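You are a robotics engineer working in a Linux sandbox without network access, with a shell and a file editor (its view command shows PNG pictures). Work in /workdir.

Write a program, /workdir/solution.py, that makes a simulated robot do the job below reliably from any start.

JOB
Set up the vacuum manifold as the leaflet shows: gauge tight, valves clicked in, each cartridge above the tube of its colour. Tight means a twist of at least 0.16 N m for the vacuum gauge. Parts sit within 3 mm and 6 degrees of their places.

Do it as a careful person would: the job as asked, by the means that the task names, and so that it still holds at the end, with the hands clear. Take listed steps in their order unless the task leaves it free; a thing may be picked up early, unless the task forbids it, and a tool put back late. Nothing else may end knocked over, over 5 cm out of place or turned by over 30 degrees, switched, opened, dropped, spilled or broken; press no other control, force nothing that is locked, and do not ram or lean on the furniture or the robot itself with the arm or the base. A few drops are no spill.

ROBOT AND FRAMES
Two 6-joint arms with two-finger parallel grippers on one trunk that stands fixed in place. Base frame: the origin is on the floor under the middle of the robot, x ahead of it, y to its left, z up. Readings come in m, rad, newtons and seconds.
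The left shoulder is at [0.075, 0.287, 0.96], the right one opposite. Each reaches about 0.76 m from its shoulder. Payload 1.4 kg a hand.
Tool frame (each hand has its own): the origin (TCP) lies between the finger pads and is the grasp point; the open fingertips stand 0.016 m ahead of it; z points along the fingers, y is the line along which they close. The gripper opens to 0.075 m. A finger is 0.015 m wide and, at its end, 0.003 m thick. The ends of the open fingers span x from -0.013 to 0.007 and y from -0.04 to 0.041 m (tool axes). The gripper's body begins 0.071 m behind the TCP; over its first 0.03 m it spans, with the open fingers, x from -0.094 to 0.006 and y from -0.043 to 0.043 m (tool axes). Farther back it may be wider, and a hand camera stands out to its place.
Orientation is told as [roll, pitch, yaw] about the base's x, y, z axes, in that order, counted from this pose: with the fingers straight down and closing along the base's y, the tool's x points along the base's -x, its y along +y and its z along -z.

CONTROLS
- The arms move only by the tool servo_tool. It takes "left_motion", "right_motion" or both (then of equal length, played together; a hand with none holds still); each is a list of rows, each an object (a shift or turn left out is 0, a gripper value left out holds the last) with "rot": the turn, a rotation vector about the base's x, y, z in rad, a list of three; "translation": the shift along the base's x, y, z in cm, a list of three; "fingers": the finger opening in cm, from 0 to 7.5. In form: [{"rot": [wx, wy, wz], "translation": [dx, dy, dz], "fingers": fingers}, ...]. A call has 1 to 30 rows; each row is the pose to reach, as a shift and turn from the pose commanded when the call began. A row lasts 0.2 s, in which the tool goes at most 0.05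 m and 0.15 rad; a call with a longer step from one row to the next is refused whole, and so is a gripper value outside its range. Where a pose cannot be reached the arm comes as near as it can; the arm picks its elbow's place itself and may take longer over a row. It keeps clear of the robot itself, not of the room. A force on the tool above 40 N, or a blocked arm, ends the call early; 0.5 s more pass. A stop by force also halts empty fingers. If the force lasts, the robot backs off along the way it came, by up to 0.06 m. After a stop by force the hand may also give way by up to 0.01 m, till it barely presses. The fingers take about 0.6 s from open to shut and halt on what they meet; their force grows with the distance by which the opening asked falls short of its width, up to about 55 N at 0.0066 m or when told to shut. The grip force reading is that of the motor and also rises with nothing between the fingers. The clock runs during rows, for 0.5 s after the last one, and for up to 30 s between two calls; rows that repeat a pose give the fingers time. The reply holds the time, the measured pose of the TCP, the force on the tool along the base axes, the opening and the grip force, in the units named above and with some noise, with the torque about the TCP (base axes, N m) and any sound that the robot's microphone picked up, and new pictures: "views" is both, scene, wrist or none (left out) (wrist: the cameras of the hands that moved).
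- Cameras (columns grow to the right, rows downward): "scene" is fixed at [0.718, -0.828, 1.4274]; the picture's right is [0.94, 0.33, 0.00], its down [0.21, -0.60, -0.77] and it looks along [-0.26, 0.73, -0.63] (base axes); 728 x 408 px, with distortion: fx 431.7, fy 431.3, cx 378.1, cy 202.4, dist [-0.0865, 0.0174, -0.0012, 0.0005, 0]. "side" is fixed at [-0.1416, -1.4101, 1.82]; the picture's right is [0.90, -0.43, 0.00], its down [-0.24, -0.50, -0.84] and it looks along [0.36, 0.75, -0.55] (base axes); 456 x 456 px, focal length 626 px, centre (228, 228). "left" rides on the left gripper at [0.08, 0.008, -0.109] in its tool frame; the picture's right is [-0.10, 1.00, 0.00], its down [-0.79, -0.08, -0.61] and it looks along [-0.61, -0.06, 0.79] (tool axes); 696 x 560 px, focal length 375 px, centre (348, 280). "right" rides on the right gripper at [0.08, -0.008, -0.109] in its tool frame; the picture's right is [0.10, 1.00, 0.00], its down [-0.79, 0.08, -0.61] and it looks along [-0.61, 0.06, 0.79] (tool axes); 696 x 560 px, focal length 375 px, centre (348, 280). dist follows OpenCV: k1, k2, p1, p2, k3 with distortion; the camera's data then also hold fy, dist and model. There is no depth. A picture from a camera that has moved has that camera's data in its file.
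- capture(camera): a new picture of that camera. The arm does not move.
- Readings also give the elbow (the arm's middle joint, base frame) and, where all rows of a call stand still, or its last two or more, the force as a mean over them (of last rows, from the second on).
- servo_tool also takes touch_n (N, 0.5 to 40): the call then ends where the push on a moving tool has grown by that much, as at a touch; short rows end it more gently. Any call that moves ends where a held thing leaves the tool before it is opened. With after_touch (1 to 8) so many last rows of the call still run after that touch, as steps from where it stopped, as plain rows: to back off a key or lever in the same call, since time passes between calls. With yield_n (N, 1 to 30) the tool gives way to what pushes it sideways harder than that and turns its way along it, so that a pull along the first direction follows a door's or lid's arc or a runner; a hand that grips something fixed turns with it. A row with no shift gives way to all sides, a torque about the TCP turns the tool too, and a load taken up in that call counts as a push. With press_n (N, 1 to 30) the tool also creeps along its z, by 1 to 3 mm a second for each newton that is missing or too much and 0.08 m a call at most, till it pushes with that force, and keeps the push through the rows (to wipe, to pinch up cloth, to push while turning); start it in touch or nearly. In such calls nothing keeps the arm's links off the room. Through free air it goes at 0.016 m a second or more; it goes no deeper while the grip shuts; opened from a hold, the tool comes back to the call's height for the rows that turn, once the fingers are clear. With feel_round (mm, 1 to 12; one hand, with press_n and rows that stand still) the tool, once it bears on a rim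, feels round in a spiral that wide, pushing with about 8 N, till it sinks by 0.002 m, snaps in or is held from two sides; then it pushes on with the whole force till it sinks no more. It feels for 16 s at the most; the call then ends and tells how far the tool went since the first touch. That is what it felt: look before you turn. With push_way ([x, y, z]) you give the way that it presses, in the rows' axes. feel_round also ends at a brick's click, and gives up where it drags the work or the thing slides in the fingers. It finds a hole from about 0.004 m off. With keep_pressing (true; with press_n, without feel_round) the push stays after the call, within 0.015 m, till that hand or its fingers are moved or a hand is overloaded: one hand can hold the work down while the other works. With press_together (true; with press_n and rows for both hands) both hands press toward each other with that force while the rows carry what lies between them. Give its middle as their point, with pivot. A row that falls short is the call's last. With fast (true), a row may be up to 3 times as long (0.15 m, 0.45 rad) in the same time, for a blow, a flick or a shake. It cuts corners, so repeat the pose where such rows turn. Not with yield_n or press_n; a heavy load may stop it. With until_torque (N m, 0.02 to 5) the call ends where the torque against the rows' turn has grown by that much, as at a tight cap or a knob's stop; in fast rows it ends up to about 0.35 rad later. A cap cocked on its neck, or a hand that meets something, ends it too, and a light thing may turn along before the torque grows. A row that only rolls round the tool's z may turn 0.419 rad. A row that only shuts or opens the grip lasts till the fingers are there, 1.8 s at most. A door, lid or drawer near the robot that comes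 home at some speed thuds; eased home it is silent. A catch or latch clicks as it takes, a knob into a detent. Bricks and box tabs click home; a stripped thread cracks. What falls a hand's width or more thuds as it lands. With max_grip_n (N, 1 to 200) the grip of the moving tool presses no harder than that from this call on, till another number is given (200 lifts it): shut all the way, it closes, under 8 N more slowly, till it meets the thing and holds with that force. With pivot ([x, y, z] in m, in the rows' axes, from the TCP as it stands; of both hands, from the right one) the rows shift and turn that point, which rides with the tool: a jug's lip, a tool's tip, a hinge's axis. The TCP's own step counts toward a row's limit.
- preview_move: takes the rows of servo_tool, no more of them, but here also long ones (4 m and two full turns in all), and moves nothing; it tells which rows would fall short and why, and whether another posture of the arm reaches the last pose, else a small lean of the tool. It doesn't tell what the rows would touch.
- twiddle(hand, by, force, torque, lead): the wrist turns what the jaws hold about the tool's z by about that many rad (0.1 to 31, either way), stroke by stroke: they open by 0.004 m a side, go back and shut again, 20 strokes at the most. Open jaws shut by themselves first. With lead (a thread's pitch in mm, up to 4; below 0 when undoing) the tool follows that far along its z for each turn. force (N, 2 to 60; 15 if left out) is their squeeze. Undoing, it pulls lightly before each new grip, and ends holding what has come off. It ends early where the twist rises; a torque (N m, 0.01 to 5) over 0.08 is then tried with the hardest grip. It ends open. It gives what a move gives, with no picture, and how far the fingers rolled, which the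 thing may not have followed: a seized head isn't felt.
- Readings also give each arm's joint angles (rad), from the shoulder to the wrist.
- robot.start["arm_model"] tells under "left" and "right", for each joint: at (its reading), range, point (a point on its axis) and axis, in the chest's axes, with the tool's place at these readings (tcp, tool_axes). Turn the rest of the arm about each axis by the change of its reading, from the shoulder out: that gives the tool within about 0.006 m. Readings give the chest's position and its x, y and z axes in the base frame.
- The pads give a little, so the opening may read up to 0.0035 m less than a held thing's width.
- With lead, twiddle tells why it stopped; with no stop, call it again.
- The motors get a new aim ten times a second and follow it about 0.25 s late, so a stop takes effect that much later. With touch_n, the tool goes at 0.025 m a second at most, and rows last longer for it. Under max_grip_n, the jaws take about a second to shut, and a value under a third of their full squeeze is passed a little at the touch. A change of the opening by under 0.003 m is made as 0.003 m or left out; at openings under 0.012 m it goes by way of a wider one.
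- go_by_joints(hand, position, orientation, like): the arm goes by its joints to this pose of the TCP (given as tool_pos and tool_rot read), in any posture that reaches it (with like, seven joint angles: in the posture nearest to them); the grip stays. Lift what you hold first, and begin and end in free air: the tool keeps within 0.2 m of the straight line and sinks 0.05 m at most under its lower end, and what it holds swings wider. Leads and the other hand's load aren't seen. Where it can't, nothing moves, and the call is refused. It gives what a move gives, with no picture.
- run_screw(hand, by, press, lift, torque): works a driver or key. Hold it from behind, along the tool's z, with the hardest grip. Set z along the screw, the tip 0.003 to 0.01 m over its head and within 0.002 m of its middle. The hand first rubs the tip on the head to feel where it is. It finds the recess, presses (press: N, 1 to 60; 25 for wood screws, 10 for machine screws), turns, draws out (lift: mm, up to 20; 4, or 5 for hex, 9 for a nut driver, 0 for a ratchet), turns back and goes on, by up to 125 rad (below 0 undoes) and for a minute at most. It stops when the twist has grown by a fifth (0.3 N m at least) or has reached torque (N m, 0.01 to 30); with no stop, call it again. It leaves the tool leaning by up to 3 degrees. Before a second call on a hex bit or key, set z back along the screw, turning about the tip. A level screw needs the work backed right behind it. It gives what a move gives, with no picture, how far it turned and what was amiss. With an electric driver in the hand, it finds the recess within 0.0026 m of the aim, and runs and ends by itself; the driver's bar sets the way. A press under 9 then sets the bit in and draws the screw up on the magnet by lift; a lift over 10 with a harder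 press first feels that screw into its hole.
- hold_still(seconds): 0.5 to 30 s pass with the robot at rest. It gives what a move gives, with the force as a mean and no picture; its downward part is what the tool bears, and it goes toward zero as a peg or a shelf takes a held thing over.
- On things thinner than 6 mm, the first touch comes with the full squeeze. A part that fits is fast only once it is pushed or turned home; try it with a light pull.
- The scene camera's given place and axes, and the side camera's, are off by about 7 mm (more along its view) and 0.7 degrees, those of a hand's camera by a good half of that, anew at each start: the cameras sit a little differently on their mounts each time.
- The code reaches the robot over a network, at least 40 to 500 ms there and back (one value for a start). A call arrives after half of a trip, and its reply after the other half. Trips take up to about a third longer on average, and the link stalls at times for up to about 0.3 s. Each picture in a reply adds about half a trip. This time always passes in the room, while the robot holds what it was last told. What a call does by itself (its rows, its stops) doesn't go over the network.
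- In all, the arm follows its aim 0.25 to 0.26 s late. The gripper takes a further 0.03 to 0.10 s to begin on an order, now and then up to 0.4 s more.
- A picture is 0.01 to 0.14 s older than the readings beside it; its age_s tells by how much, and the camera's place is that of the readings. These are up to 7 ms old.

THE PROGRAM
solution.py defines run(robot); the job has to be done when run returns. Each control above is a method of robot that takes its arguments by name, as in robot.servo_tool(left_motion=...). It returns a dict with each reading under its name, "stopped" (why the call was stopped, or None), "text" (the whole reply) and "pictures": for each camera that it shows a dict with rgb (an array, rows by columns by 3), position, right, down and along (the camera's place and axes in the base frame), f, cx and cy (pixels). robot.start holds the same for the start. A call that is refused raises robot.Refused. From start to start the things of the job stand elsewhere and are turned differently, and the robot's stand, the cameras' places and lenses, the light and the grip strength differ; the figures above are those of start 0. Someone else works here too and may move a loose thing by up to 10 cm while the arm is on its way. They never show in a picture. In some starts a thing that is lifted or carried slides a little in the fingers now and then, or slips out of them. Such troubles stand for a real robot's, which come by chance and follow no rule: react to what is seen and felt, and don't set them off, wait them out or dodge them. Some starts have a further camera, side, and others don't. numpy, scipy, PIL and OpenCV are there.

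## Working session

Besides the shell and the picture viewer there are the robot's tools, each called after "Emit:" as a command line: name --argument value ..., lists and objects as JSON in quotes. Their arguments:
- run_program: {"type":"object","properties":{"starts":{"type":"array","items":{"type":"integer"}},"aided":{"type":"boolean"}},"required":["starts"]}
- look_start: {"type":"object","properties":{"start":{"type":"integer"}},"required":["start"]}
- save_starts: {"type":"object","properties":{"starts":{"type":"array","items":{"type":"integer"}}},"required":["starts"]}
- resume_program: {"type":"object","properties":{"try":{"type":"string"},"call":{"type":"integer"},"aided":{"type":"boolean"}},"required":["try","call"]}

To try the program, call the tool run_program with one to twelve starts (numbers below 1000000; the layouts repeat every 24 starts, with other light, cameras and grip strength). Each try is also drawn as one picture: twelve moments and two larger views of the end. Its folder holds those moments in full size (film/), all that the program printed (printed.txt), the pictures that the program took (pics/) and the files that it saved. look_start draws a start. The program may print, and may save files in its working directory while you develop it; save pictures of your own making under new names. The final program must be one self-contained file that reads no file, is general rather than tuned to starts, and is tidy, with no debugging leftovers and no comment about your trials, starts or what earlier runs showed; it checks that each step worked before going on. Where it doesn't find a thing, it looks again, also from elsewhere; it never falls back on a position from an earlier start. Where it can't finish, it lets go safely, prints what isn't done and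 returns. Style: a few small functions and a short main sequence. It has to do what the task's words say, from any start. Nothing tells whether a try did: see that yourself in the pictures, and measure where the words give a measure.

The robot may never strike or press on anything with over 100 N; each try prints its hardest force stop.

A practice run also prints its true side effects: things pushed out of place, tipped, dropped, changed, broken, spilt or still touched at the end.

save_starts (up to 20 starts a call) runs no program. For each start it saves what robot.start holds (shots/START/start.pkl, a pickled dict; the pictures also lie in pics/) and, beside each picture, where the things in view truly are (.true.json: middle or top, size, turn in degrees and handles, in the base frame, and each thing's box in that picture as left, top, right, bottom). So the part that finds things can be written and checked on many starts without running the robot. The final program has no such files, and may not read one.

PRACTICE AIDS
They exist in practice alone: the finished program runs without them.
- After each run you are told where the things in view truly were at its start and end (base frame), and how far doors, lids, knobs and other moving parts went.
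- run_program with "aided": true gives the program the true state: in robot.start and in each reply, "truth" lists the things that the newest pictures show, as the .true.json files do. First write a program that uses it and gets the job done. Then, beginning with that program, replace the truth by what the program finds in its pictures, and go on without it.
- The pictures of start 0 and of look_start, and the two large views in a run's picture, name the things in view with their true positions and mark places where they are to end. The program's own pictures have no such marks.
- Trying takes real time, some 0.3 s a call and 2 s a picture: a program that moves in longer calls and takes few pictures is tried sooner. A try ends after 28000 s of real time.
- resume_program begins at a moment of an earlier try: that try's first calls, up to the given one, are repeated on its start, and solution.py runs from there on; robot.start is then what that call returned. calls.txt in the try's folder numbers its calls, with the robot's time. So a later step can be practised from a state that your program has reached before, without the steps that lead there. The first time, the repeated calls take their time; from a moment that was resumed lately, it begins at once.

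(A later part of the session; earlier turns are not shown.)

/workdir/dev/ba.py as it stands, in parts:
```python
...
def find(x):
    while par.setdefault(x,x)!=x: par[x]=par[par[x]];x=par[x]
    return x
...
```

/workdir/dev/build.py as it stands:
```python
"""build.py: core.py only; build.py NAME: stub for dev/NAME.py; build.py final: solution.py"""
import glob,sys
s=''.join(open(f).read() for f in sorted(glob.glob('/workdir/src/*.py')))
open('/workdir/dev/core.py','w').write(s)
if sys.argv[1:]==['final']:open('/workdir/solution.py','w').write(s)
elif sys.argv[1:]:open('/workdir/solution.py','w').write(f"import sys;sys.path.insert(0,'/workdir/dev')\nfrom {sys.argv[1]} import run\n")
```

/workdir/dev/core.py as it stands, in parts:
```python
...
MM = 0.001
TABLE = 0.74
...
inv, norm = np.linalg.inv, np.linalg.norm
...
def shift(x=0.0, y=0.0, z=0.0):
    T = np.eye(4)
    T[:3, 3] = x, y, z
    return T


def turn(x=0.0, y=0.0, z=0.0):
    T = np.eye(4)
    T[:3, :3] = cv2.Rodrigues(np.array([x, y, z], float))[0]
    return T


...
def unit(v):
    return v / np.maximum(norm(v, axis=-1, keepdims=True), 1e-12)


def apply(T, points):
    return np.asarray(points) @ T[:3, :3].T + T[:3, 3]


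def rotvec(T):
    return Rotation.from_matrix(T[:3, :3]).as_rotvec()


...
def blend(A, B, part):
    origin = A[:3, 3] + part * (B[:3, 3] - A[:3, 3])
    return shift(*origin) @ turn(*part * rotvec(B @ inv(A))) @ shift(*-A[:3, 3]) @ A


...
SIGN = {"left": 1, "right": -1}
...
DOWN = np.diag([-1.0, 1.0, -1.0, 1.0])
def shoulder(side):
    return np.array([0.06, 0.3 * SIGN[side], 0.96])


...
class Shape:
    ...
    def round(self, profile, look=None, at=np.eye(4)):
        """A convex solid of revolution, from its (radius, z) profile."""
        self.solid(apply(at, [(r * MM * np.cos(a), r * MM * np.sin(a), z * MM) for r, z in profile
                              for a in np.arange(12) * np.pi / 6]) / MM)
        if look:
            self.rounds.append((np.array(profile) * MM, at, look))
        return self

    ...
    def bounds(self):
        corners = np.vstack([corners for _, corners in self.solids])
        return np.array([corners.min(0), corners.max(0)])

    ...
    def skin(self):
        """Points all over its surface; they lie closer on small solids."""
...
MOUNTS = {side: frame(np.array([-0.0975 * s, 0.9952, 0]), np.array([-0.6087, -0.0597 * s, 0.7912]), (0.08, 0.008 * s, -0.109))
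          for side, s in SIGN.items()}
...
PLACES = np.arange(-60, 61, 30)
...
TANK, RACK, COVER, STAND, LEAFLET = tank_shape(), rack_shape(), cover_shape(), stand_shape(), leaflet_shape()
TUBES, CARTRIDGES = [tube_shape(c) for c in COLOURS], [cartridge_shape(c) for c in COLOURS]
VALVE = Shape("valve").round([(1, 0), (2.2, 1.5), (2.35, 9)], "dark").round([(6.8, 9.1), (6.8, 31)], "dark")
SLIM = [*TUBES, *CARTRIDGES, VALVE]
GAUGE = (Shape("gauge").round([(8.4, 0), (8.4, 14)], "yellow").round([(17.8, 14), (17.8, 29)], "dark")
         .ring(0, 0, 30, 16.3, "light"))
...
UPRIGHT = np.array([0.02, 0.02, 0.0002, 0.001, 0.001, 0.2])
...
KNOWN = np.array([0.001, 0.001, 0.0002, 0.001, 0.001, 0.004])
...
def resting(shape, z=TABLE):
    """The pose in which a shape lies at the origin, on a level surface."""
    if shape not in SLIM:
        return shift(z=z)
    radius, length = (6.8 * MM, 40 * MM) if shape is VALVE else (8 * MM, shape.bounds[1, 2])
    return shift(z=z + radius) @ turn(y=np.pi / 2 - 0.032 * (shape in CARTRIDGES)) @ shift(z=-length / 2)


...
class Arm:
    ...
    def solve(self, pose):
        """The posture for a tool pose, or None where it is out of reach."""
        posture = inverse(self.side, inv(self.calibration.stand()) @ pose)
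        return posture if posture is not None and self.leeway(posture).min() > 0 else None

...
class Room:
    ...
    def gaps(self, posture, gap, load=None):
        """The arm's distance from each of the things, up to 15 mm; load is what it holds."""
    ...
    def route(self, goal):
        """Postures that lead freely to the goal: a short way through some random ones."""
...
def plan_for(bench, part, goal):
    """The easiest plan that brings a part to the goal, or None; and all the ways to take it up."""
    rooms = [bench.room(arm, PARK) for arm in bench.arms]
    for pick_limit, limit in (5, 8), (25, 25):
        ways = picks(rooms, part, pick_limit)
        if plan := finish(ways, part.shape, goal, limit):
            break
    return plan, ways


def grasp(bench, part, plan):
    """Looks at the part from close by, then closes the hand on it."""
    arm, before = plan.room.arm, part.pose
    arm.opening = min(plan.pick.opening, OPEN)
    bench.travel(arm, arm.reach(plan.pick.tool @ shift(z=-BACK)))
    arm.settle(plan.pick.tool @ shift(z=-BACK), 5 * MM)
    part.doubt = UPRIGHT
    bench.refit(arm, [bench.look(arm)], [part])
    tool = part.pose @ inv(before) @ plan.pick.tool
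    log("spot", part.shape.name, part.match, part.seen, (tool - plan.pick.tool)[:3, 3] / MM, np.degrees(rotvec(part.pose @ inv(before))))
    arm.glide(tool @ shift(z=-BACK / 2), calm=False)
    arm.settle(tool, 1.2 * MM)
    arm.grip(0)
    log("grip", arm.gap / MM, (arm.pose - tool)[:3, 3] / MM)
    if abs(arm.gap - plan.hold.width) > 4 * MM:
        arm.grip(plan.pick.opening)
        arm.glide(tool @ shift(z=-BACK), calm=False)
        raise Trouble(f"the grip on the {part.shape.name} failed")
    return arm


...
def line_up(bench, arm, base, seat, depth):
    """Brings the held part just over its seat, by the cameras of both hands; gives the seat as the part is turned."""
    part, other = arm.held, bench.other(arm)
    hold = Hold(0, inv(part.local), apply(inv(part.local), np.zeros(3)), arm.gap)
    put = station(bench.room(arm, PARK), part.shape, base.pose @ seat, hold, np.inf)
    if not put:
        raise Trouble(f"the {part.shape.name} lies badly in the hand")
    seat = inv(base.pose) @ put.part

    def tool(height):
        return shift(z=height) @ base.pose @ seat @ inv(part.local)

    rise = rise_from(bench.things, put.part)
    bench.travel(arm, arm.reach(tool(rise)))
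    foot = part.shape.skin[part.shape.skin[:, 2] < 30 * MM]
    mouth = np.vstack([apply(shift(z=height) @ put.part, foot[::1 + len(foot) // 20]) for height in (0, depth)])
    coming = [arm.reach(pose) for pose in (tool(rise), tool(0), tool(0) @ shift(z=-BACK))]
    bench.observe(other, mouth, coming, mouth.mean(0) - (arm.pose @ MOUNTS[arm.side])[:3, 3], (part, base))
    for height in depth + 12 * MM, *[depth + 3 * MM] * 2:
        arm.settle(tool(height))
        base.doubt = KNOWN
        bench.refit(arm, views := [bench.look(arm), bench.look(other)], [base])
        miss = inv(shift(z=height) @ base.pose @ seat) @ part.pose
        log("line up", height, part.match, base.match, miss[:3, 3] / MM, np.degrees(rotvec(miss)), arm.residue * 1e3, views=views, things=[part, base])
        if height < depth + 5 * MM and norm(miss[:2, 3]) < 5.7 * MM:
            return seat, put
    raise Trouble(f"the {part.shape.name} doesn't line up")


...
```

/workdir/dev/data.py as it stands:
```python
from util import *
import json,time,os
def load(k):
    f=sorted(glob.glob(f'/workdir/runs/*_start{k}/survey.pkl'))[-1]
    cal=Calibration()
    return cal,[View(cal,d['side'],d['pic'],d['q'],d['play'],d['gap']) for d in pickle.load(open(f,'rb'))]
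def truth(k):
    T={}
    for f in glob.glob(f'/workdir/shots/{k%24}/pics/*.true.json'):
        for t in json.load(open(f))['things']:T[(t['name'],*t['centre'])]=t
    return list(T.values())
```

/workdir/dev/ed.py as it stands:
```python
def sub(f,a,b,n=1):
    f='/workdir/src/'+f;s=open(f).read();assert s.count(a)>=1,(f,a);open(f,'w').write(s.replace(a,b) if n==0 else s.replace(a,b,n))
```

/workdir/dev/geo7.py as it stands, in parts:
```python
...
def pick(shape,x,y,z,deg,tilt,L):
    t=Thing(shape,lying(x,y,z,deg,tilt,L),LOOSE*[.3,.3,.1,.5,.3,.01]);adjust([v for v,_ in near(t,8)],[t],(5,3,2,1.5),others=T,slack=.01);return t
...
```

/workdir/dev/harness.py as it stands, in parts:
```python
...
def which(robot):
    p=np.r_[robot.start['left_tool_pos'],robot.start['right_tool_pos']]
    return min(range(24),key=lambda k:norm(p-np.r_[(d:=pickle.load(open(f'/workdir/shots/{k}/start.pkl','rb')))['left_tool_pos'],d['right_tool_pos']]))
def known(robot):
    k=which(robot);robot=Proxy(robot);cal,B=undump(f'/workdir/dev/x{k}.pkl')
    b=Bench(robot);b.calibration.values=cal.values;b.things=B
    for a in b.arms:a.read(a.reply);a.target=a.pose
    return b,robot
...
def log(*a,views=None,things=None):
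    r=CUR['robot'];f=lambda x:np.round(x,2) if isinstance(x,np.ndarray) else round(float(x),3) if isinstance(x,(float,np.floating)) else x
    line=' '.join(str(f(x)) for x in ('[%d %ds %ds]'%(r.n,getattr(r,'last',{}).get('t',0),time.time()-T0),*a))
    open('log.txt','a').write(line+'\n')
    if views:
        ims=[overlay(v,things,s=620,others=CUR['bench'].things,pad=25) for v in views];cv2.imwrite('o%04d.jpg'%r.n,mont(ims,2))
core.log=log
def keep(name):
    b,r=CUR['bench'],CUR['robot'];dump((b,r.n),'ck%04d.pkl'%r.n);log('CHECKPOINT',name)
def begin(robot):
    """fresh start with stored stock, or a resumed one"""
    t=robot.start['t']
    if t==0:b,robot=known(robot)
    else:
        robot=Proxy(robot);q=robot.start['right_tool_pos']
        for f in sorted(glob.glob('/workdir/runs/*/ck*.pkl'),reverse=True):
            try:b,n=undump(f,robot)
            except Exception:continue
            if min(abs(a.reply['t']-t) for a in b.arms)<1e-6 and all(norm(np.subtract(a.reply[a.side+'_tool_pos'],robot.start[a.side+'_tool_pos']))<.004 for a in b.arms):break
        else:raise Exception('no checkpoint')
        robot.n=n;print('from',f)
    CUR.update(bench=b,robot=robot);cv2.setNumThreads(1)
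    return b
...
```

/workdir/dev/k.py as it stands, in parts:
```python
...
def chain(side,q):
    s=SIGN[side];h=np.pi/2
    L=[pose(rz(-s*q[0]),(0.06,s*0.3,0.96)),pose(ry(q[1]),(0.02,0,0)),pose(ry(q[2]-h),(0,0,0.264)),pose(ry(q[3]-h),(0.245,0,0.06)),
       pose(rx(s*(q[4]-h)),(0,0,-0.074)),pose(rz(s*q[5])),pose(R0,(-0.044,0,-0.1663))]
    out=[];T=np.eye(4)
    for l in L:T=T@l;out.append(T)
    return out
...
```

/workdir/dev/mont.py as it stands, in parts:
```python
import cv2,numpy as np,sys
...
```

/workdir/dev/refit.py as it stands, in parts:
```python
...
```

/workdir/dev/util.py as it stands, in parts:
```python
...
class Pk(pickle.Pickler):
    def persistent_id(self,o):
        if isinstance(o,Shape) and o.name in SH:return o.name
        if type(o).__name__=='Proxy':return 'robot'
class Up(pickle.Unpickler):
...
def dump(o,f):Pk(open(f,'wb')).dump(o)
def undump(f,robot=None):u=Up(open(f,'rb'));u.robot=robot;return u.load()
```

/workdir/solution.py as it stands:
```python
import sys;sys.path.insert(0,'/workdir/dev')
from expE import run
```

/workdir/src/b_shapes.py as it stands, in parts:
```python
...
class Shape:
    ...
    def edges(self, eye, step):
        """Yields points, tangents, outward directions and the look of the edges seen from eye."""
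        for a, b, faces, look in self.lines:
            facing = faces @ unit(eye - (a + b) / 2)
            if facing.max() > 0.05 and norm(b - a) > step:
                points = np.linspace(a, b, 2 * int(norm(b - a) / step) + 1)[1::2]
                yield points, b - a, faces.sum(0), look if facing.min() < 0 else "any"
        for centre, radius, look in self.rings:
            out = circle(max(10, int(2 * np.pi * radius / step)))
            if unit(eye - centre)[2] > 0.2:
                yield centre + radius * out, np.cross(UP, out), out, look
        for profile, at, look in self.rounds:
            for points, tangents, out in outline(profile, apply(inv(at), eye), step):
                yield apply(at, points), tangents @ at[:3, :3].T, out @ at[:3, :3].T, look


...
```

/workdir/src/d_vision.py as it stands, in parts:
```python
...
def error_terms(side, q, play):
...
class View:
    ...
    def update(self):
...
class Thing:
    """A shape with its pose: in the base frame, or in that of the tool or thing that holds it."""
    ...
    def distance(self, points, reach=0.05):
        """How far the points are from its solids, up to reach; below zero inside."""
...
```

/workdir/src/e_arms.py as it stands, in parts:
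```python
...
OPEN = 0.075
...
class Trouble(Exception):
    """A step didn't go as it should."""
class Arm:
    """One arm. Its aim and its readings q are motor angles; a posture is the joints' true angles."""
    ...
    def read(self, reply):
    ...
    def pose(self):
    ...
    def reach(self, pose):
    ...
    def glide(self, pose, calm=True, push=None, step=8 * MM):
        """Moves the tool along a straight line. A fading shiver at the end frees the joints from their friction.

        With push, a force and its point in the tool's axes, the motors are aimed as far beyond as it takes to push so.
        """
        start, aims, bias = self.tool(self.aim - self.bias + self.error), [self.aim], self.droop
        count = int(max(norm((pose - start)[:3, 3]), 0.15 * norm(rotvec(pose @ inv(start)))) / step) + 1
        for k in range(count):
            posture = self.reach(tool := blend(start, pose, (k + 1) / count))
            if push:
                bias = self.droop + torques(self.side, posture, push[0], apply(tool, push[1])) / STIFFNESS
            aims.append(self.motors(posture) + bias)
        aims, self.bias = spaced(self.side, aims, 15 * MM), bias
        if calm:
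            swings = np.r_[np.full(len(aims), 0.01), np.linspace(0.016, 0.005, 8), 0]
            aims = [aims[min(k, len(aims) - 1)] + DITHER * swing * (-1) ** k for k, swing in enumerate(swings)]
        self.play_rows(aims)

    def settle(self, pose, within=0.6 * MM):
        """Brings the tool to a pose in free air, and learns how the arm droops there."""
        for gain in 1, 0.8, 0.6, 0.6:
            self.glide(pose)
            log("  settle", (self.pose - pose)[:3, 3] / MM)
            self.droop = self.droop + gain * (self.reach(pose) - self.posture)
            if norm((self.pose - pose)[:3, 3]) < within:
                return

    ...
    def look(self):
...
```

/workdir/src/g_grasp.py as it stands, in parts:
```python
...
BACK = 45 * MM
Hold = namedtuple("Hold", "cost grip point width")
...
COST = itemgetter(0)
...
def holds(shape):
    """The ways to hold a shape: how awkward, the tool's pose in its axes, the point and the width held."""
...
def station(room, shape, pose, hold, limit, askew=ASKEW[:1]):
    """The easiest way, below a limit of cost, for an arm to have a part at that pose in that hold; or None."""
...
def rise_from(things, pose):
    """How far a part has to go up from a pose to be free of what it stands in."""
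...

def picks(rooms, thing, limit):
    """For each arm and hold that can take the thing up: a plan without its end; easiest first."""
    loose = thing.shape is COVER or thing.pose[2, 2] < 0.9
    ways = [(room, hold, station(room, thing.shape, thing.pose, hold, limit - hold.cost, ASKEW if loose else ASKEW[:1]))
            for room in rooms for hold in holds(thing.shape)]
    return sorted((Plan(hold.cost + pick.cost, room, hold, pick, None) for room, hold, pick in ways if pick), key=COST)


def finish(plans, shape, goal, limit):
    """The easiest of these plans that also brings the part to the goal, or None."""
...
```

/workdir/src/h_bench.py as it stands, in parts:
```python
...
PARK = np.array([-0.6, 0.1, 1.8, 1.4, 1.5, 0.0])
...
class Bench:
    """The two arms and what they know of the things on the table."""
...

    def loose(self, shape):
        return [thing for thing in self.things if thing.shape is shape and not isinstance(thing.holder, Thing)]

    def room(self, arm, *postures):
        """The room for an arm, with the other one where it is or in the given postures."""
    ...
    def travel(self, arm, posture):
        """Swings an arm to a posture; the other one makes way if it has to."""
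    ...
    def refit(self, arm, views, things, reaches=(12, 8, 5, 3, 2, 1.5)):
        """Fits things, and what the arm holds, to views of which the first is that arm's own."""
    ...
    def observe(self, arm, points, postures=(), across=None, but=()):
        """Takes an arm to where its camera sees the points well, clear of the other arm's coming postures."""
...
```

View /workdir/v/a.png

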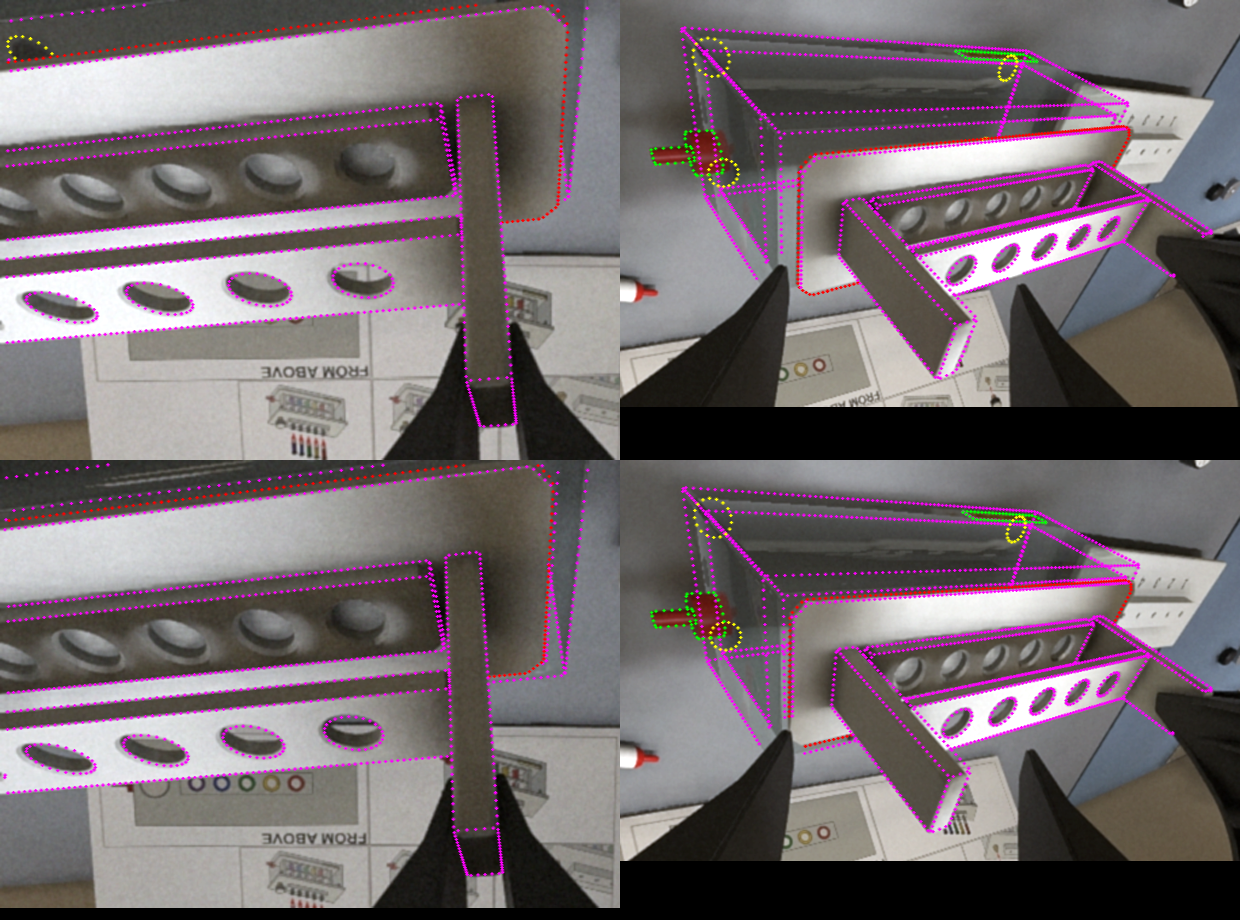

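```bash
cd /workdir/dev; python3 - <<'E'
from ed import sub
sub('b_shapes.py','''                points = np.linspace(a, b, 2 * int(norm(b - a) / step) + 1)[1::2]
                yield points, b - a, faces.sum(0), look if facing.min() < 0 else "any"
''','''                points, out = np.linspace(a, b, 2 * int(norm(b - a) / step) + 1)[1::2], faces.sum(0)
                top = faces[:, 2].argmax()
                if look != "light":
                    yield points, b - a, out, look if facing.min() < 0 else "any"
                elif faces[top, 2] > 0.4 and facing[top] > 0.05:
                    yield points, b - a, out - (out @ faces[top]) * faces[top], look
''')
E
python3 build.py expE;OMP_NUM_THREADS=1 python3 refit.py 021:16 021:22
```

```text
tank 0.65 759 [-0.5905 -0.1377 -0.0269] [ 0.0019 -0.0106  0.0305] [0.5078 0.0857 0.7396]
held 0.81 [0.0954 0.292  0.079 ] [-0.4815 -0.004  -0.0482] centre [0.5084 0.0873 0.9067] [] rel [ -1.9585   0.561  121.0228]
[array([-0.2,  0.7, -0.4,  0.2,  2.9, -2.7]), array([ 1.1, -1.8, -0.9,  0.8,  1.8, -0.9])] 0.4s
tank 0.63 752 [-0.5919 -0.1368 -0.0192] [ 0.0024 -0.0082  0.0291] [0.5076 0.0854 0.7396]
held 0.8 [ 2.4975 -0.3464 -3.2181] [ 0.0097  1.583  -0.0287] centre [0.5059 0.0845 0.8989] [] rel [  0.8863  -2.6704 113.3122]
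[array([-0. ,  0.4, -0.7, -0.3,  2.4, -2.5]), array([ 0.9, -1.3, -0.7,  0.6,  1.4, -0.9])] 0.4s
```

View /workdir/v/a.png

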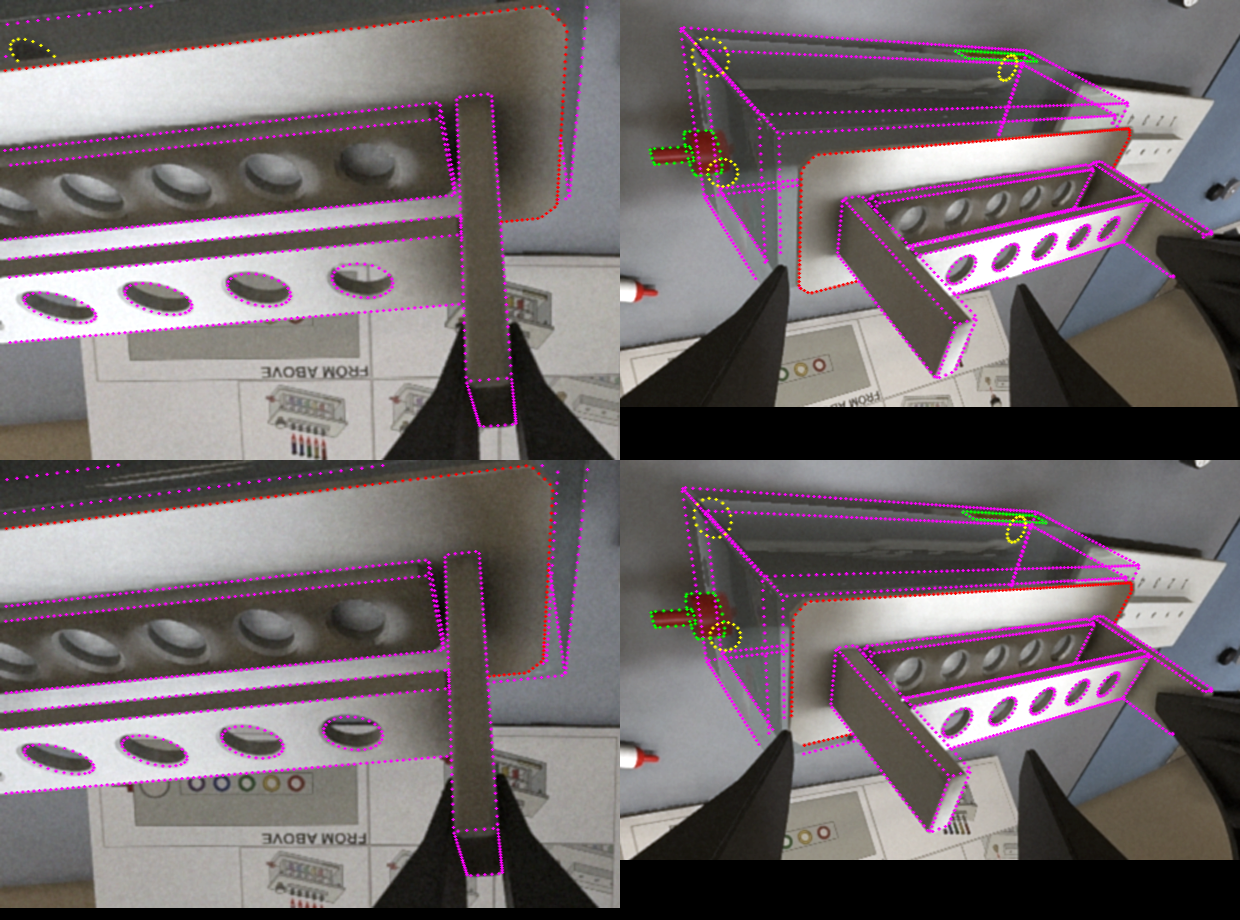

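```bash
cd /workdir; cat > src/i_handling.py <<'E'


# ---------------------------------------------------------------- taking and setting down

IN_HAND = np.array([0.004, 0.0005, 0.004, 0.02, 0.15, 0.02])
SPARE_AREA = np.array([[0.31, -0.46], [0.60, 0.44]])


def plan_for(bench, part, goal):
    """The easiest plan that brings a part to the goal, or None; and all the ways to take it up."""
    rooms = [bench.room(arm, PARK) for arm in bench.arms]
    for pick_limit, limit in (5, 8), (25, 14):
        ways = picks(rooms, part, pick_limit)
        if plan := finish(ways, part.shape, goal, limit):
            break
    return plan, ways


def grasp(bench, part, plan):
    """Looks at the part from close by, then closes the hand on it."""
    arm, before = plan.room.arm, part.pose
    log("plan", part.shape.name, arm.side, plan.cost, plan.hold.point / MM, plan.hold.cost, plan.pick.cost)
    arm.opening = min(plan.pick.opening, OPEN)
    bench.travel(arm, arm.reach(plan.pick.tool @ shift(z=-BACK)))
    arm.settle(plan.pick.tool @ shift(z=-BACK), np.inf)
    part.doubt = UPRIGHT
    bench.refit(arm, views := [bench.look(arm)], [part])
    tool = part.pose @ inv(before) @ plan.pick.tool
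    log("spot", part.match, part.seen, (tool - plan.pick.tool)[:3, 3] / MM, np.degrees(rotvec(part.pose @ inv(before))), views=views, things=[part])
    arm.glide(tool @ shift(z=-BACK / 2), calm=False)
    arm.settle(tool, 1.5 * MM)
    arm.grip(0)
    log("grip", arm.gap / MM, (arm.pose - tool)[:3, 3] / MM)
    if abs(arm.gap - plan.hold.width) > 4 * MM:
        let_go(arm, plan.pick.opening)
        raise Trouble(f"the grip on the {part.shape.name} failed")
    return arm


def take(bench, part, plan):
    arm, rise, hold = grasp(bench, part, plan), rise_from(bench.things, part.pose), plan.hold
    short = apply(inv(plan.pick.tool) @ plan.pick.part, hold.point) - apply(inv(hold.grip), hold.point)
    part.local, part.holder, part.doubt, arm.held = shift(z=short[2]) @ inv(hold.grip), arm, IN_HAND, part
    arm.glide(shift(z=rise) @ arm.pose, calm=False)
    before = part.local
    bench.refit(arm, views := [bench.look(arm)], [])
    log("in hand", arm.gap / MM, part.match, part.seen, (part.local - before)[:3, 3] / MM, np.degrees(rotvec(part.local @ inv(before))), views=views, things=[part])
    return arm


def put_station(bench, arm, goal):
    """How the arm gets what it holds to the goal, or None."""
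    grip = inv(arm.held.local)
    return station(bench.room(arm, PARK), arm.held.shape, goal, Hold(0, grip, grip[:3, 3], arm.gap), np.inf)


def let_go(arm, opening):
    """Opens the hand where it is, without strain, and draws it back."""
    tool = arm.pose
    arm.glide(tool, calm=False)
    arm.grip(opening)
    if arm.held:
        arm.held.local, arm.held.holder, arm.held = tool @ arm.held.local, None, None
    arm.glide(tool @ shift(z=-BACK), calm=False)


def spare_places(bench, part, keep_clear=()):
    """Free places on the table, those first where the part lies best for the next grip."""
    others = [thing for thing in bench.things if thing is not part] + list(keep_clear)
    heights = np.array([thing.pose[2, 3] - TABLE + thing.shape.bounds[1, 2] * max(thing.pose[2, 2], 0.2) for thing in others])
    needs, places = 15 * MM + heights.clip(max=0.11) * (0.1 if part.shape is COVER else 0.7), []
    for x, y, yaw in np.random.default_rng(2).uniform((*SPARE_AREA[0], -np.pi), (*SPARE_AREA[1], np.pi), (3000, 3)):
        out = min((np.array([x, y, 0.96]) - shoulder(side) for side in SIGN), key=norm)
        best = bench.find(TANK).pose[:3, 0] if part.shape is COVER else unit(out)
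        awry = 0 if part.shape is GAUGE else 1 - best @ turn(z=yaw)[:3, 0]
        places.append((4 * awry + ((norm(out) - 0.38) / 0.1) ** 2, shift(x, y) @ turn(z=yaw) @ resting(part.shape)))
    for _, place in sorted(places, key=COST):
        points = apply(place, part.shape.skin[::3])
        inside = (points[:, :2] > SPARE_AREA[0] - 20 * MM).all() and (points[:, :2] < SPARE_AREA[1] + 20 * MM).all()
        if inside and all(other.distance(points, need).min() >= need for other, need in zip(others, needs)):
            yield place


def set_down(bench, arm, places):
    """Lays what the arm holds at the first of the places that it can reach."""
    part = arm.held
    for place in places:
        if (put := put_station(bench, arm, place)) and put.cost < 12:
            tool = put.tool
            bench.travel(arm, arm.reach(shift(z=25 * MM) @ tool))
            arm.settle(shift(z=15 * MM) @ tool, np.inf)
            arm.glide(tool)
            let_go(arm, put.opening)
            part.local = put.part
            log("set down", part.shape.name, part.centre)
            return
    raise Trouble(f"there is no place for the {part.shape.name}")


def relocate(bench, part, ways, keep_clear=()):
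    """Moves a part to where it is out of the way and easier to take."""
    for place in spare_places(bench, part, keep_clear) if ways else ():
        if plan := finish(ways, part.shape, place, ways[0].cost + 5):
            return set_down(bench, take(bench, part, plan), itertools.chain([place], spare_places(bench, part, keep_clear)))
    raise Trouble(f"no hand gets at the {part.shape.name}")


def fetch(bench, shape, goal):
    """Takes up a loose part of this shape in a way that suits the goal; gives the arm."""
    for _ in range(4):
        options = []
        for part in bench.loose(shape):
            plan, ways = plan_for(bench, part, goal)
            if plan:
                return take(bench, part, plan)
            options.append((ways[0].cost if ways else np.inf, part, ways))
        relocate(bench, *min(options, key=COST)[1:])
    raise Trouble(f"no grip on the {shape.name} suits its place")


# ---------------------------------------------------------------- putting together

def line_up(bench, arm, base, seat, depth):
    """Brings the held part over its seat, by the cameras of both hands; gives the tool's station there."""
    part, other = arm.held, bench.other(arm)
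    if not (put := put_station(bench, arm, base.pose @ seat)):
        raise Trouble(f"the {part.shape.name} lies badly in the hand")
    seat, rise, height = inv(base.pose) @ put.part, rise_from(bench.things, put.part), depth + 12 * MM
    coming = [arm.reach(pose) for pose in (shift(z=rise) @ put.tool, put.tool, put.tool @ shift(z=-BACK))]
    bench.travel(arm, coming[0])
    arm.settle(shift(z=height) @ put.tool, np.inf)
    foot = part.shape.skin[part.shape.skin[:, 2] < 30 * MM]
    mouth = np.vstack([apply(shift(z=z) @ put.part, foot[::1 + len(foot) // 20]) for z in (0, depth)])
    bench.observe(other, mouth, coming, mouth.mean(0) - (arm.pose @ MOUNTS[arm.side])[:3, 3], (part, base))
    for _ in range(4):
        base.doubt = KNOWN
        bench.refit(arm, views := [bench.look(arm), bench.look(other)], [base])
        tool, miss = base.pose @ seat @ inv(part.local), inv(shift(z=height) @ base.pose @ seat) @ part.pose
        log("line up", part.match, base.match, miss[:3, 3] / MM, np.degrees(rotvec(miss)), arm.residue * 1e3, views=views, things=[part, base])
        arm.settle(shift(z=height) @ tool, 0.8 * MM)
        if norm(miss[:3, 3]) < 3 * MM:
            return put._replace(tool=tool, part=base.pose @ seat)
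    raise Trouble(f"the {part.shape.name} doesn't line up")


def lower(arm, put, depth):
    """Lowers the held part into its seat; gives how far it stays above it."""
    for height in max(depth - 8 * MM, 0), -MM:
        arm.glide(shift(z=height) @ put.tool, step=4 * MM)
        log("lowered", height, (arm.held.pose - put.part)[:3, 3] / MM, np.degrees(rotvec(arm.held.pose @ inv(put.part))))
    return (arm.held.pose - put.part)[2, 3]


# ---------------------------------------------------------------- sliding the tank

WORK_DISTANCE, SLIDING_FORCE = 0.385, 9.5


def slide(arm, tank, goal):
    """Slides the tank, which the hand grips or touches, over the table to the goal."""
    grip, way = inv(arm.pose) @ tank.pose, unit((goal - tank.pose)[:3, 3])
    arm.glide(goal @ inv(grip), calm=False, push=(SLIDING_FORCE * way, np.zeros(3)), step=5 * MM)
    moved = arm.pose @ grip
    log("slid", (moved - goal)[:3, 3] / MM, np.degrees(rotvec(moved @ inv(goal))))
    tank.local = shift(*(arm.pose - tank.pose @ inv(grip))[:2, 3]) @ tank.pose
    let_go(arm, arm.opening or 25 * MM)


def draw_near(bench, tank):
    """Draws the tank towards the robot, so that the hands reach its top and the parts behind it."""
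    goal = shift(x=min(WORK_DISTANCE - tank.pose[0, 3], 0)) @ tank.pose
    lane = [Thing(TANK, blend(tank.pose, goal, part)) for part in (0.33, 0.67, 1)]
    for part in [thing for thing in bench.things if thing.shape in (*SLIM, GAUGE, COVER) and not thing.holder]:
        points, need = apply(part.pose, part.shape.skin), (8 if part.shape is COVER else 22) * MM
        if lane[-1].distance(points).min() < need or min(ghost.distance(points).min() for ghost in lane) < 6 * MM:
            relocate(bench, part, picks([bench.room(arm, PARK) for arm in bench.arms], part, 25), lane)
    arm = grasp(bench, tank, plan_for(bench, tank, goal)[0])
    slide(arm, tank, shift(*(goal - tank.pose)[:3, 3]) @ tank.pose)
    arm = bench.other(arm)
    bench.observe(arm, apply(tank.pose, TANK.skin[::50]), but=[tank])
    tank.doubt = UPRIGHT
    bench.refit(arm, views := [bench.look(arm)], [tank])
    log("tank", tank.match, (tank.pose - goal)[:3, 3] / MM, np.degrees(rotvec(tank.pose @ inv(goal))), views=views, things=[tank])


def push_back(bench, tank, home):
    """Pushes the tank back to where it stood, with the fingertips low on its front wall."""
    point = np.array([0, -47.5, 55]) * MM
    touches = [Hold(yaw ** 2, shift(*point) @ turn(z=np.pi / 2 + yaw) @ turn(y=-lean) @ DOWN @ shift(z=-25 * MM), point, 0)
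               for yaw in np.linspace(-0.6, 0.6, 7) for lean in (1, 1.15, 1.3)]
    plan = finish(picks([bench.room(arm, PARK) for arm in bench.arms], tank, 25, touches), TANK, home, 50)
    arm = plan.room.arm
    arm.opening = 0
    bench.travel(arm, arm.reach(plan.pick.tool @ shift(z=-BACK)))
    arm.glide(plan.pick.tool @ shift(z=10 * MM))
    slide(arm, tank, home)
E
cat > src/j_job.py <<'E'


# ---------------------------------------------------------------- the job

Step = namedtuple("Step", "shape base seat depth")


def mount(bench, shape, base, seat, depth):
    arm = fetch(bench, shape, base.pose @ seat)
    keep("held")
    part, put = arm.held, line_up(bench, arm, base, seat, depth)
    keep("lined", put)
    lower(arm, put, depth)
    keep("lowered", put)
    let_go(arm, put.opening)
    part.local, part.holder = seat, base
    keep("mounted")
    return part
E
python3 - <<'E'
import sys;sys.path.insert(0,'/workdir/dev')
from ed import sub
sub('g_grasp.py','def picks(rooms, thing, limit):','def picks(rooms, thing, limit, choice=None):')
sub('g_grasp.py','for hold in holds(thing.shape)]','for hold in choice or holds(thing.shape)]')
sub('h_bench.py','''    def loose(self''','''    def find(self, shape):
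        return next(thing for thing in self.things if thing.shape is shape)

    def loose(self''')
sub('e_arms.py','for gain in 1, 0.8, 0.6, 0.6:','for gain in 1, 0.6, 0.5:')
sub('e_arms.py','np.linspace(0.016, 0.005, 8)','np.linspace(0.016, 0.005, 10)')
s=open('/workdir/dev/harness.py').read()
s=s.replace("def keep(name):\n    b,r=CUR['bench'],CUR['robot'];dump((b,r.n),","def keep(name,extra=None):\n    b,r=CUR['bench'],CUR['robot'];b.extra=extra;dump((b,r.n),").replace("def begin","core.keep=keep\ndef begin")
open('/workdir/dev/harness.py','w').write(s)
E
cat > dev/job.py <<'E'
from harness import *
def job(b,upto=99):
    tank,rack,cover=b.find(TANK),b.find(RACK),b.find(COVER)
    if not hasattr(b,'home'):b.home=tank.pose
    if not rack.holder:mount(b,RACK,tank,shift(z=.011),.098)
    if tank.pose[0,3]>.40:draw_near(b,tank);core.keep('near')
    for s,x in zip(TUBES,PLACES):
        if b.loose(s):mount(b,s,rack,shift(x*MM,0,.004),.048)
    if not cover.holder:mount(b,COVER,tank,shift(z=.083),.026)
    if upto<1:return
    if b.loose(GAUGE):mount(b,GAUGE,cover,shift(.11,0,.042),.0085)
    valves=[mount(b,VALVE,cover,shift(x*MM,0,.042),.009) for x in PLACES[:len(b.loose(VALVE))]]
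    for s,v in zip(CARTRIDGES,valves):mount(b,s,v,shift(z=.021),.010)
    push_back(b,tank,b.home)
def run(robot):job(begin(robot),0)
E
cat > dev/fake.py <<'E'
"""logic test without the simulator"""
from harness import *
import job,traceback
class Fake:
    def __init__(s,k):s.start=pickle.load(open(f'/workdir/shots/{k}/start.pkl','rb'))
S={}
def play_rows(a,aims,look=False,**o):
    S['t']+=.2*len(aims)+.7+2*look
    a.aim=np.array(aims[-1]);a.q=a.aim-a.bias;a.terms=error_terms(a.side,a.q,np.zeros(6));a.gap=a.opening if a.opening>0 else S.get('w',0) if not a.held else a.gap
Arm.play_rows=play_rows
Bench.look=lambda b,a:a.play_rows([a.aim],True)
def rf(b,a,v,things,*x,**k):
    for t in things+[a.held]*bool(a.held):t.match=.9
Bench.refit=rf
_g=core.grasp
def g(b,p,plan):S['w']=plan.hold.width;S['o'].append('%s%s%d'%(p.shape.name.split()[-1][:2],plan.room.arm.side[0].upper(),plan.cost));return _g(b,p,plan)
core.grasp=g
core.log=lambda *a,**k:S['o'].append('v') if a[0]=='set down' else 0
core.keep=lambda *a:0
for k in map(int,sys.argv[1:]):
    cal,B=undump(f'x{k}.pkl');b=Bench(Fake(k));b.calibration.values=cal.values;b.things=B;S.update(t=0,o=[]);t0=time.time()
    try:job.job(b);e=''
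    except Exception as x:e=repr(x)+' '+'<'.join(f.name for f in traceback.extract_tb(x.__traceback__)[:1:-1]);dump((b,0),f'fail{k}.pkl')
    print(k,*S['o'],'sim %d cpu %d'%(S['t'],time.time()-t0),e,flush=True)
E
python3 dev/build.py job; cd dev; OMP_NUM_THREADS=1 timeout 500 python3 fake.py 10 17
```

```text
10 raL0 caL2 sim 81 cpu 9 Trouble('the left arm finds no free way') route<travel<set_down<relocate<draw_near
17 raR0 caR8 v vaL3 v taL0 tuR0 tuR0 tuR0 tuR0 tuR0 coL2 gaL0 vaR5 vaR2 vaL8 vaR3 v vaR3 vaR9 v vaR3 caR1 caR3 caL4 caR3 caR2 sim 1207 cpu 98 AttributeError("'NoneType' object has no attribute 'room'") push_back
```

```bash
cd /workdir/dev; cat > t6.py <<'E'
from harness import *
b,n=undump('fail10.pkl');arm=b.arms[0];part=arm.held
print(arm.posture,b.arms[1].posture,part.centre)
r=b.room(arm);print([(t.shape.name,round(g*1e3,1)) for t,g in zip(r.things,r.gaps(arm.posture,arm.gap,part)) if g<.015])
for pl in itertools.islice(spare_places(b,part),6):
    p=put_station(b,arm,pl);print(pl[:3,3],p and (p.cost,arm.solve(p.tool)))
b,n=undump('fail17.pkl');tank=b.find(TANK)
point = np.array([0, -47.5, 55]) * MM
for a in b.arms:
  r=b.room(a,PARK)
  for yaw in np.linspace(-0.6, 0.6, 5):
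    for lean in (1,1.3):
        T=tank.pose@shift(*point) @ turn(z=np.pi / 2 + yaw) @ turn(y=-lean) @ DOWN @ shift(z=-25 * MM)
        q=a.solve(T@shift(z=-BACK));print(a.side,round(yaw,1),lean,q,q is not None and [(i,t.shape.name,round(g*1e3,1)) for i,(t,g) in enumerate(zip(r.things,r.gaps(q,0))) if g<.005])
E
python3 t6.py
```

```text
Traceback (most recent call last):
  File "/workdir/dev/t6.py", line 2, in <module>
    b,n=undump('fail10.pkl');arm=b.arms[0];part=arm.held
        ~~~~~~^^^^^^^^^^^^^^
  File "/workdir/dev/util.py", line 66, in undump
    def undump(f,robot=None):u=Up(open(f,'rb'));u.robot=robot;return u.load()
                                                                     ~~~~~~^^
AttributeError: Can't get attribute 'Fake' on <module '__main__' from '/workdir/dev/t6.py'>
```

```bash
cd /workdir/dev; sed -i "s/type(o).__name__=='Proxy'/type(o).__name__ in('Proxy','Fake')/" util.py; sed -i 's/^from harness import \*/from harness import *\nclass Fake:pass/' t6.py; python3 t6.py
```

```text
[ 0.9439  1.1541  0.9038  1.1174  1.7778 -1.4367] [-0.6     0.1     1.8     1.4001  1.4999 -0.    ] [ 0.397  -0.0606  0.7746]
[]
[0.2942 0.0322 0.7468] (np.float64(0.940819603925701), array([0.7995, 1.1006, 1.1362, 1.1392, 1.5376, 0.1116]))
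[0.3418 0.4289 0.7468] (np.float64(0.254240004946489), array([-0.3693,  0.9368,  1.4717,  0.9693,  1.6072, -0.1433]))
[ 0.3617 -0.4463  0.7468] None
[ 0.431  -0.3807  0.7468] None
[ 0.3355 -0.4484  0.7468] None
[0.2931 0.1401 0.7468] (np.float64(0.17459269735886776), array([ 0.629 ,  0.8472,  1.6479,  0.8818,  1.593 , -0.1209]))
left -0.6 1 [ 0.9458  0.0835  2.7466 -0.6444  1.8911  0.2216] [(1, '', np.float64(-27.3))]
left -0.6 1.3 None False
left -0.3 1 [ 1.1161  0.1623  2.581  -0.3867  2.256   0.5642] [(1, '', np.float64(-29.8))]
left -0.3 1.3 [ 1.2466  0.4991  2.7703 -1.2174  2.5024  0.3964] [(1, '', np.float64(-75.5))]
left 0.0 1 [1.2061 0.3118 2.2887 0.0912 2.4883 1.0209] [(1, '', np.float64(-26.4))]
left 0.0 1.3 [ 1.3369  0.4897  2.4189 -0.3532  2.8044  0.9546] [(1, '', np.float64(-68.0))]
left 0.3 1 [1.231  0.5474 1.8814 0.7206 2.5636 1.5738] [(1, '', np.float64(-15.4))]
left 0.3 1.3 [1.3444 0.7881 1.7685 0.9722 2.8407 1.9688] [(1, '', np.float64(-52.5))]
left 0.6 1 [1.2119 0.8293 1.4131 1.3105 2.5052 2.0591] [(1, '', np.float64(4.9))]
left 0.6 1.3 None False
right -0.6 1 [1.2474 0.8763 1.3153 1.294  2.5209 1.9829] [(1, '', np.float64(-1.4))]
right -0.6 1.3 None False
right -0.3 1 [1.2591 0.5814 1.8239 0.655  2.5597 1.474 ] [(1, '', np.float64(-17.5))]
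right -0.3 1.3 [1.3681 0.7812 1.7582 0.7936 2.8565 1.7704] [(1, '', np.float64(-56.6))]
right 0.0 1 [1.227  0.3589 2.2329 0.0262 2.4574 0.934 ] [(1, '', np.float64(-25.0))]
right 0.0 1.3 [ 1.3488  0.5322  2.3892 -0.5188  2.7595  0.7976] [(1, '', np.float64(-67.0))]
right 0.3 1 [ 1.1333  0.2266  2.5108 -0.4201  2.2068  0.5088] [(1, '', np.float64(-25.5))]
right 0.3 1.3 [ 1.2482  0.5346  2.7024 -1.2333  2.4285  0.3417] [(1, '', np.float64(-76.8))]
right 0.6 1 [ 0.9696  0.161   2.6612 -0.6507  1.8407  0.1892] [(1, '', np.float64(-19.5))]
right 0.6 1.3 None False
```

```bash
cd /workdir/dev; cat > t6.py <<'E'
from harness import *
class Fake:pass
b,n=undump('fail10.pkl');arm=b.arms[0];part=arm.held
r=b.room(arm)
pl=next(spare_places(b,part));p=put_station(b,arm,pl);g=arm.reach(shift(z=.025)@p.tool)
for s in np.linspace(0,1,7):
    q=arm.posture+s*(g-arm.posture);print(q,[(i,t.shape.name,round(float(g*1e3),1)) for i,(t,g) in enumerate(zip(r.things,r.gaps(q,arm.gap,part))) if g<.015])
print([arm.solve(shift(z=h)@arm.tool(e)) for e in (arm.posture,g) for h in (.03,.09,.16)])
print(r.route(g))
E
python3 t6.py
```

```text
[ 0.9439  1.1541  0.9038  1.1174  1.7778 -1.4367] []
[ 0.9197  1.1375  0.9401  1.1312  1.7377 -1.1787] []
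[ 0.8956  1.1209  0.9763  1.1451  1.6977 -0.9207] []
[ 0.8715  1.1042  1.0126  1.1589  1.6577 -0.6627] []
[ 0.8473  1.0876  1.0488  1.1727  1.6177 -0.4048] []
[ 0.8232  1.071   1.0851  1.1865  1.5777 -0.1468] []
[0.7991 1.0543 1.1213 1.2004 1.5377 0.1112] []
[array([ 0.9434,  1.1164,  0.8566,  1.2022,  1.7778, -1.4371]), array([ 0.9425,  1.0942,  0.6609,  1.4199,  1.7778, -1.4381]), None, array([0.7986, 1.0076, 1.0868, 1.2816, 1.5378, 0.1108]), None, None]
[array([0.7991, 1.0543, 1.1213, 1.2004, 1.5377, 0.1112])]
```

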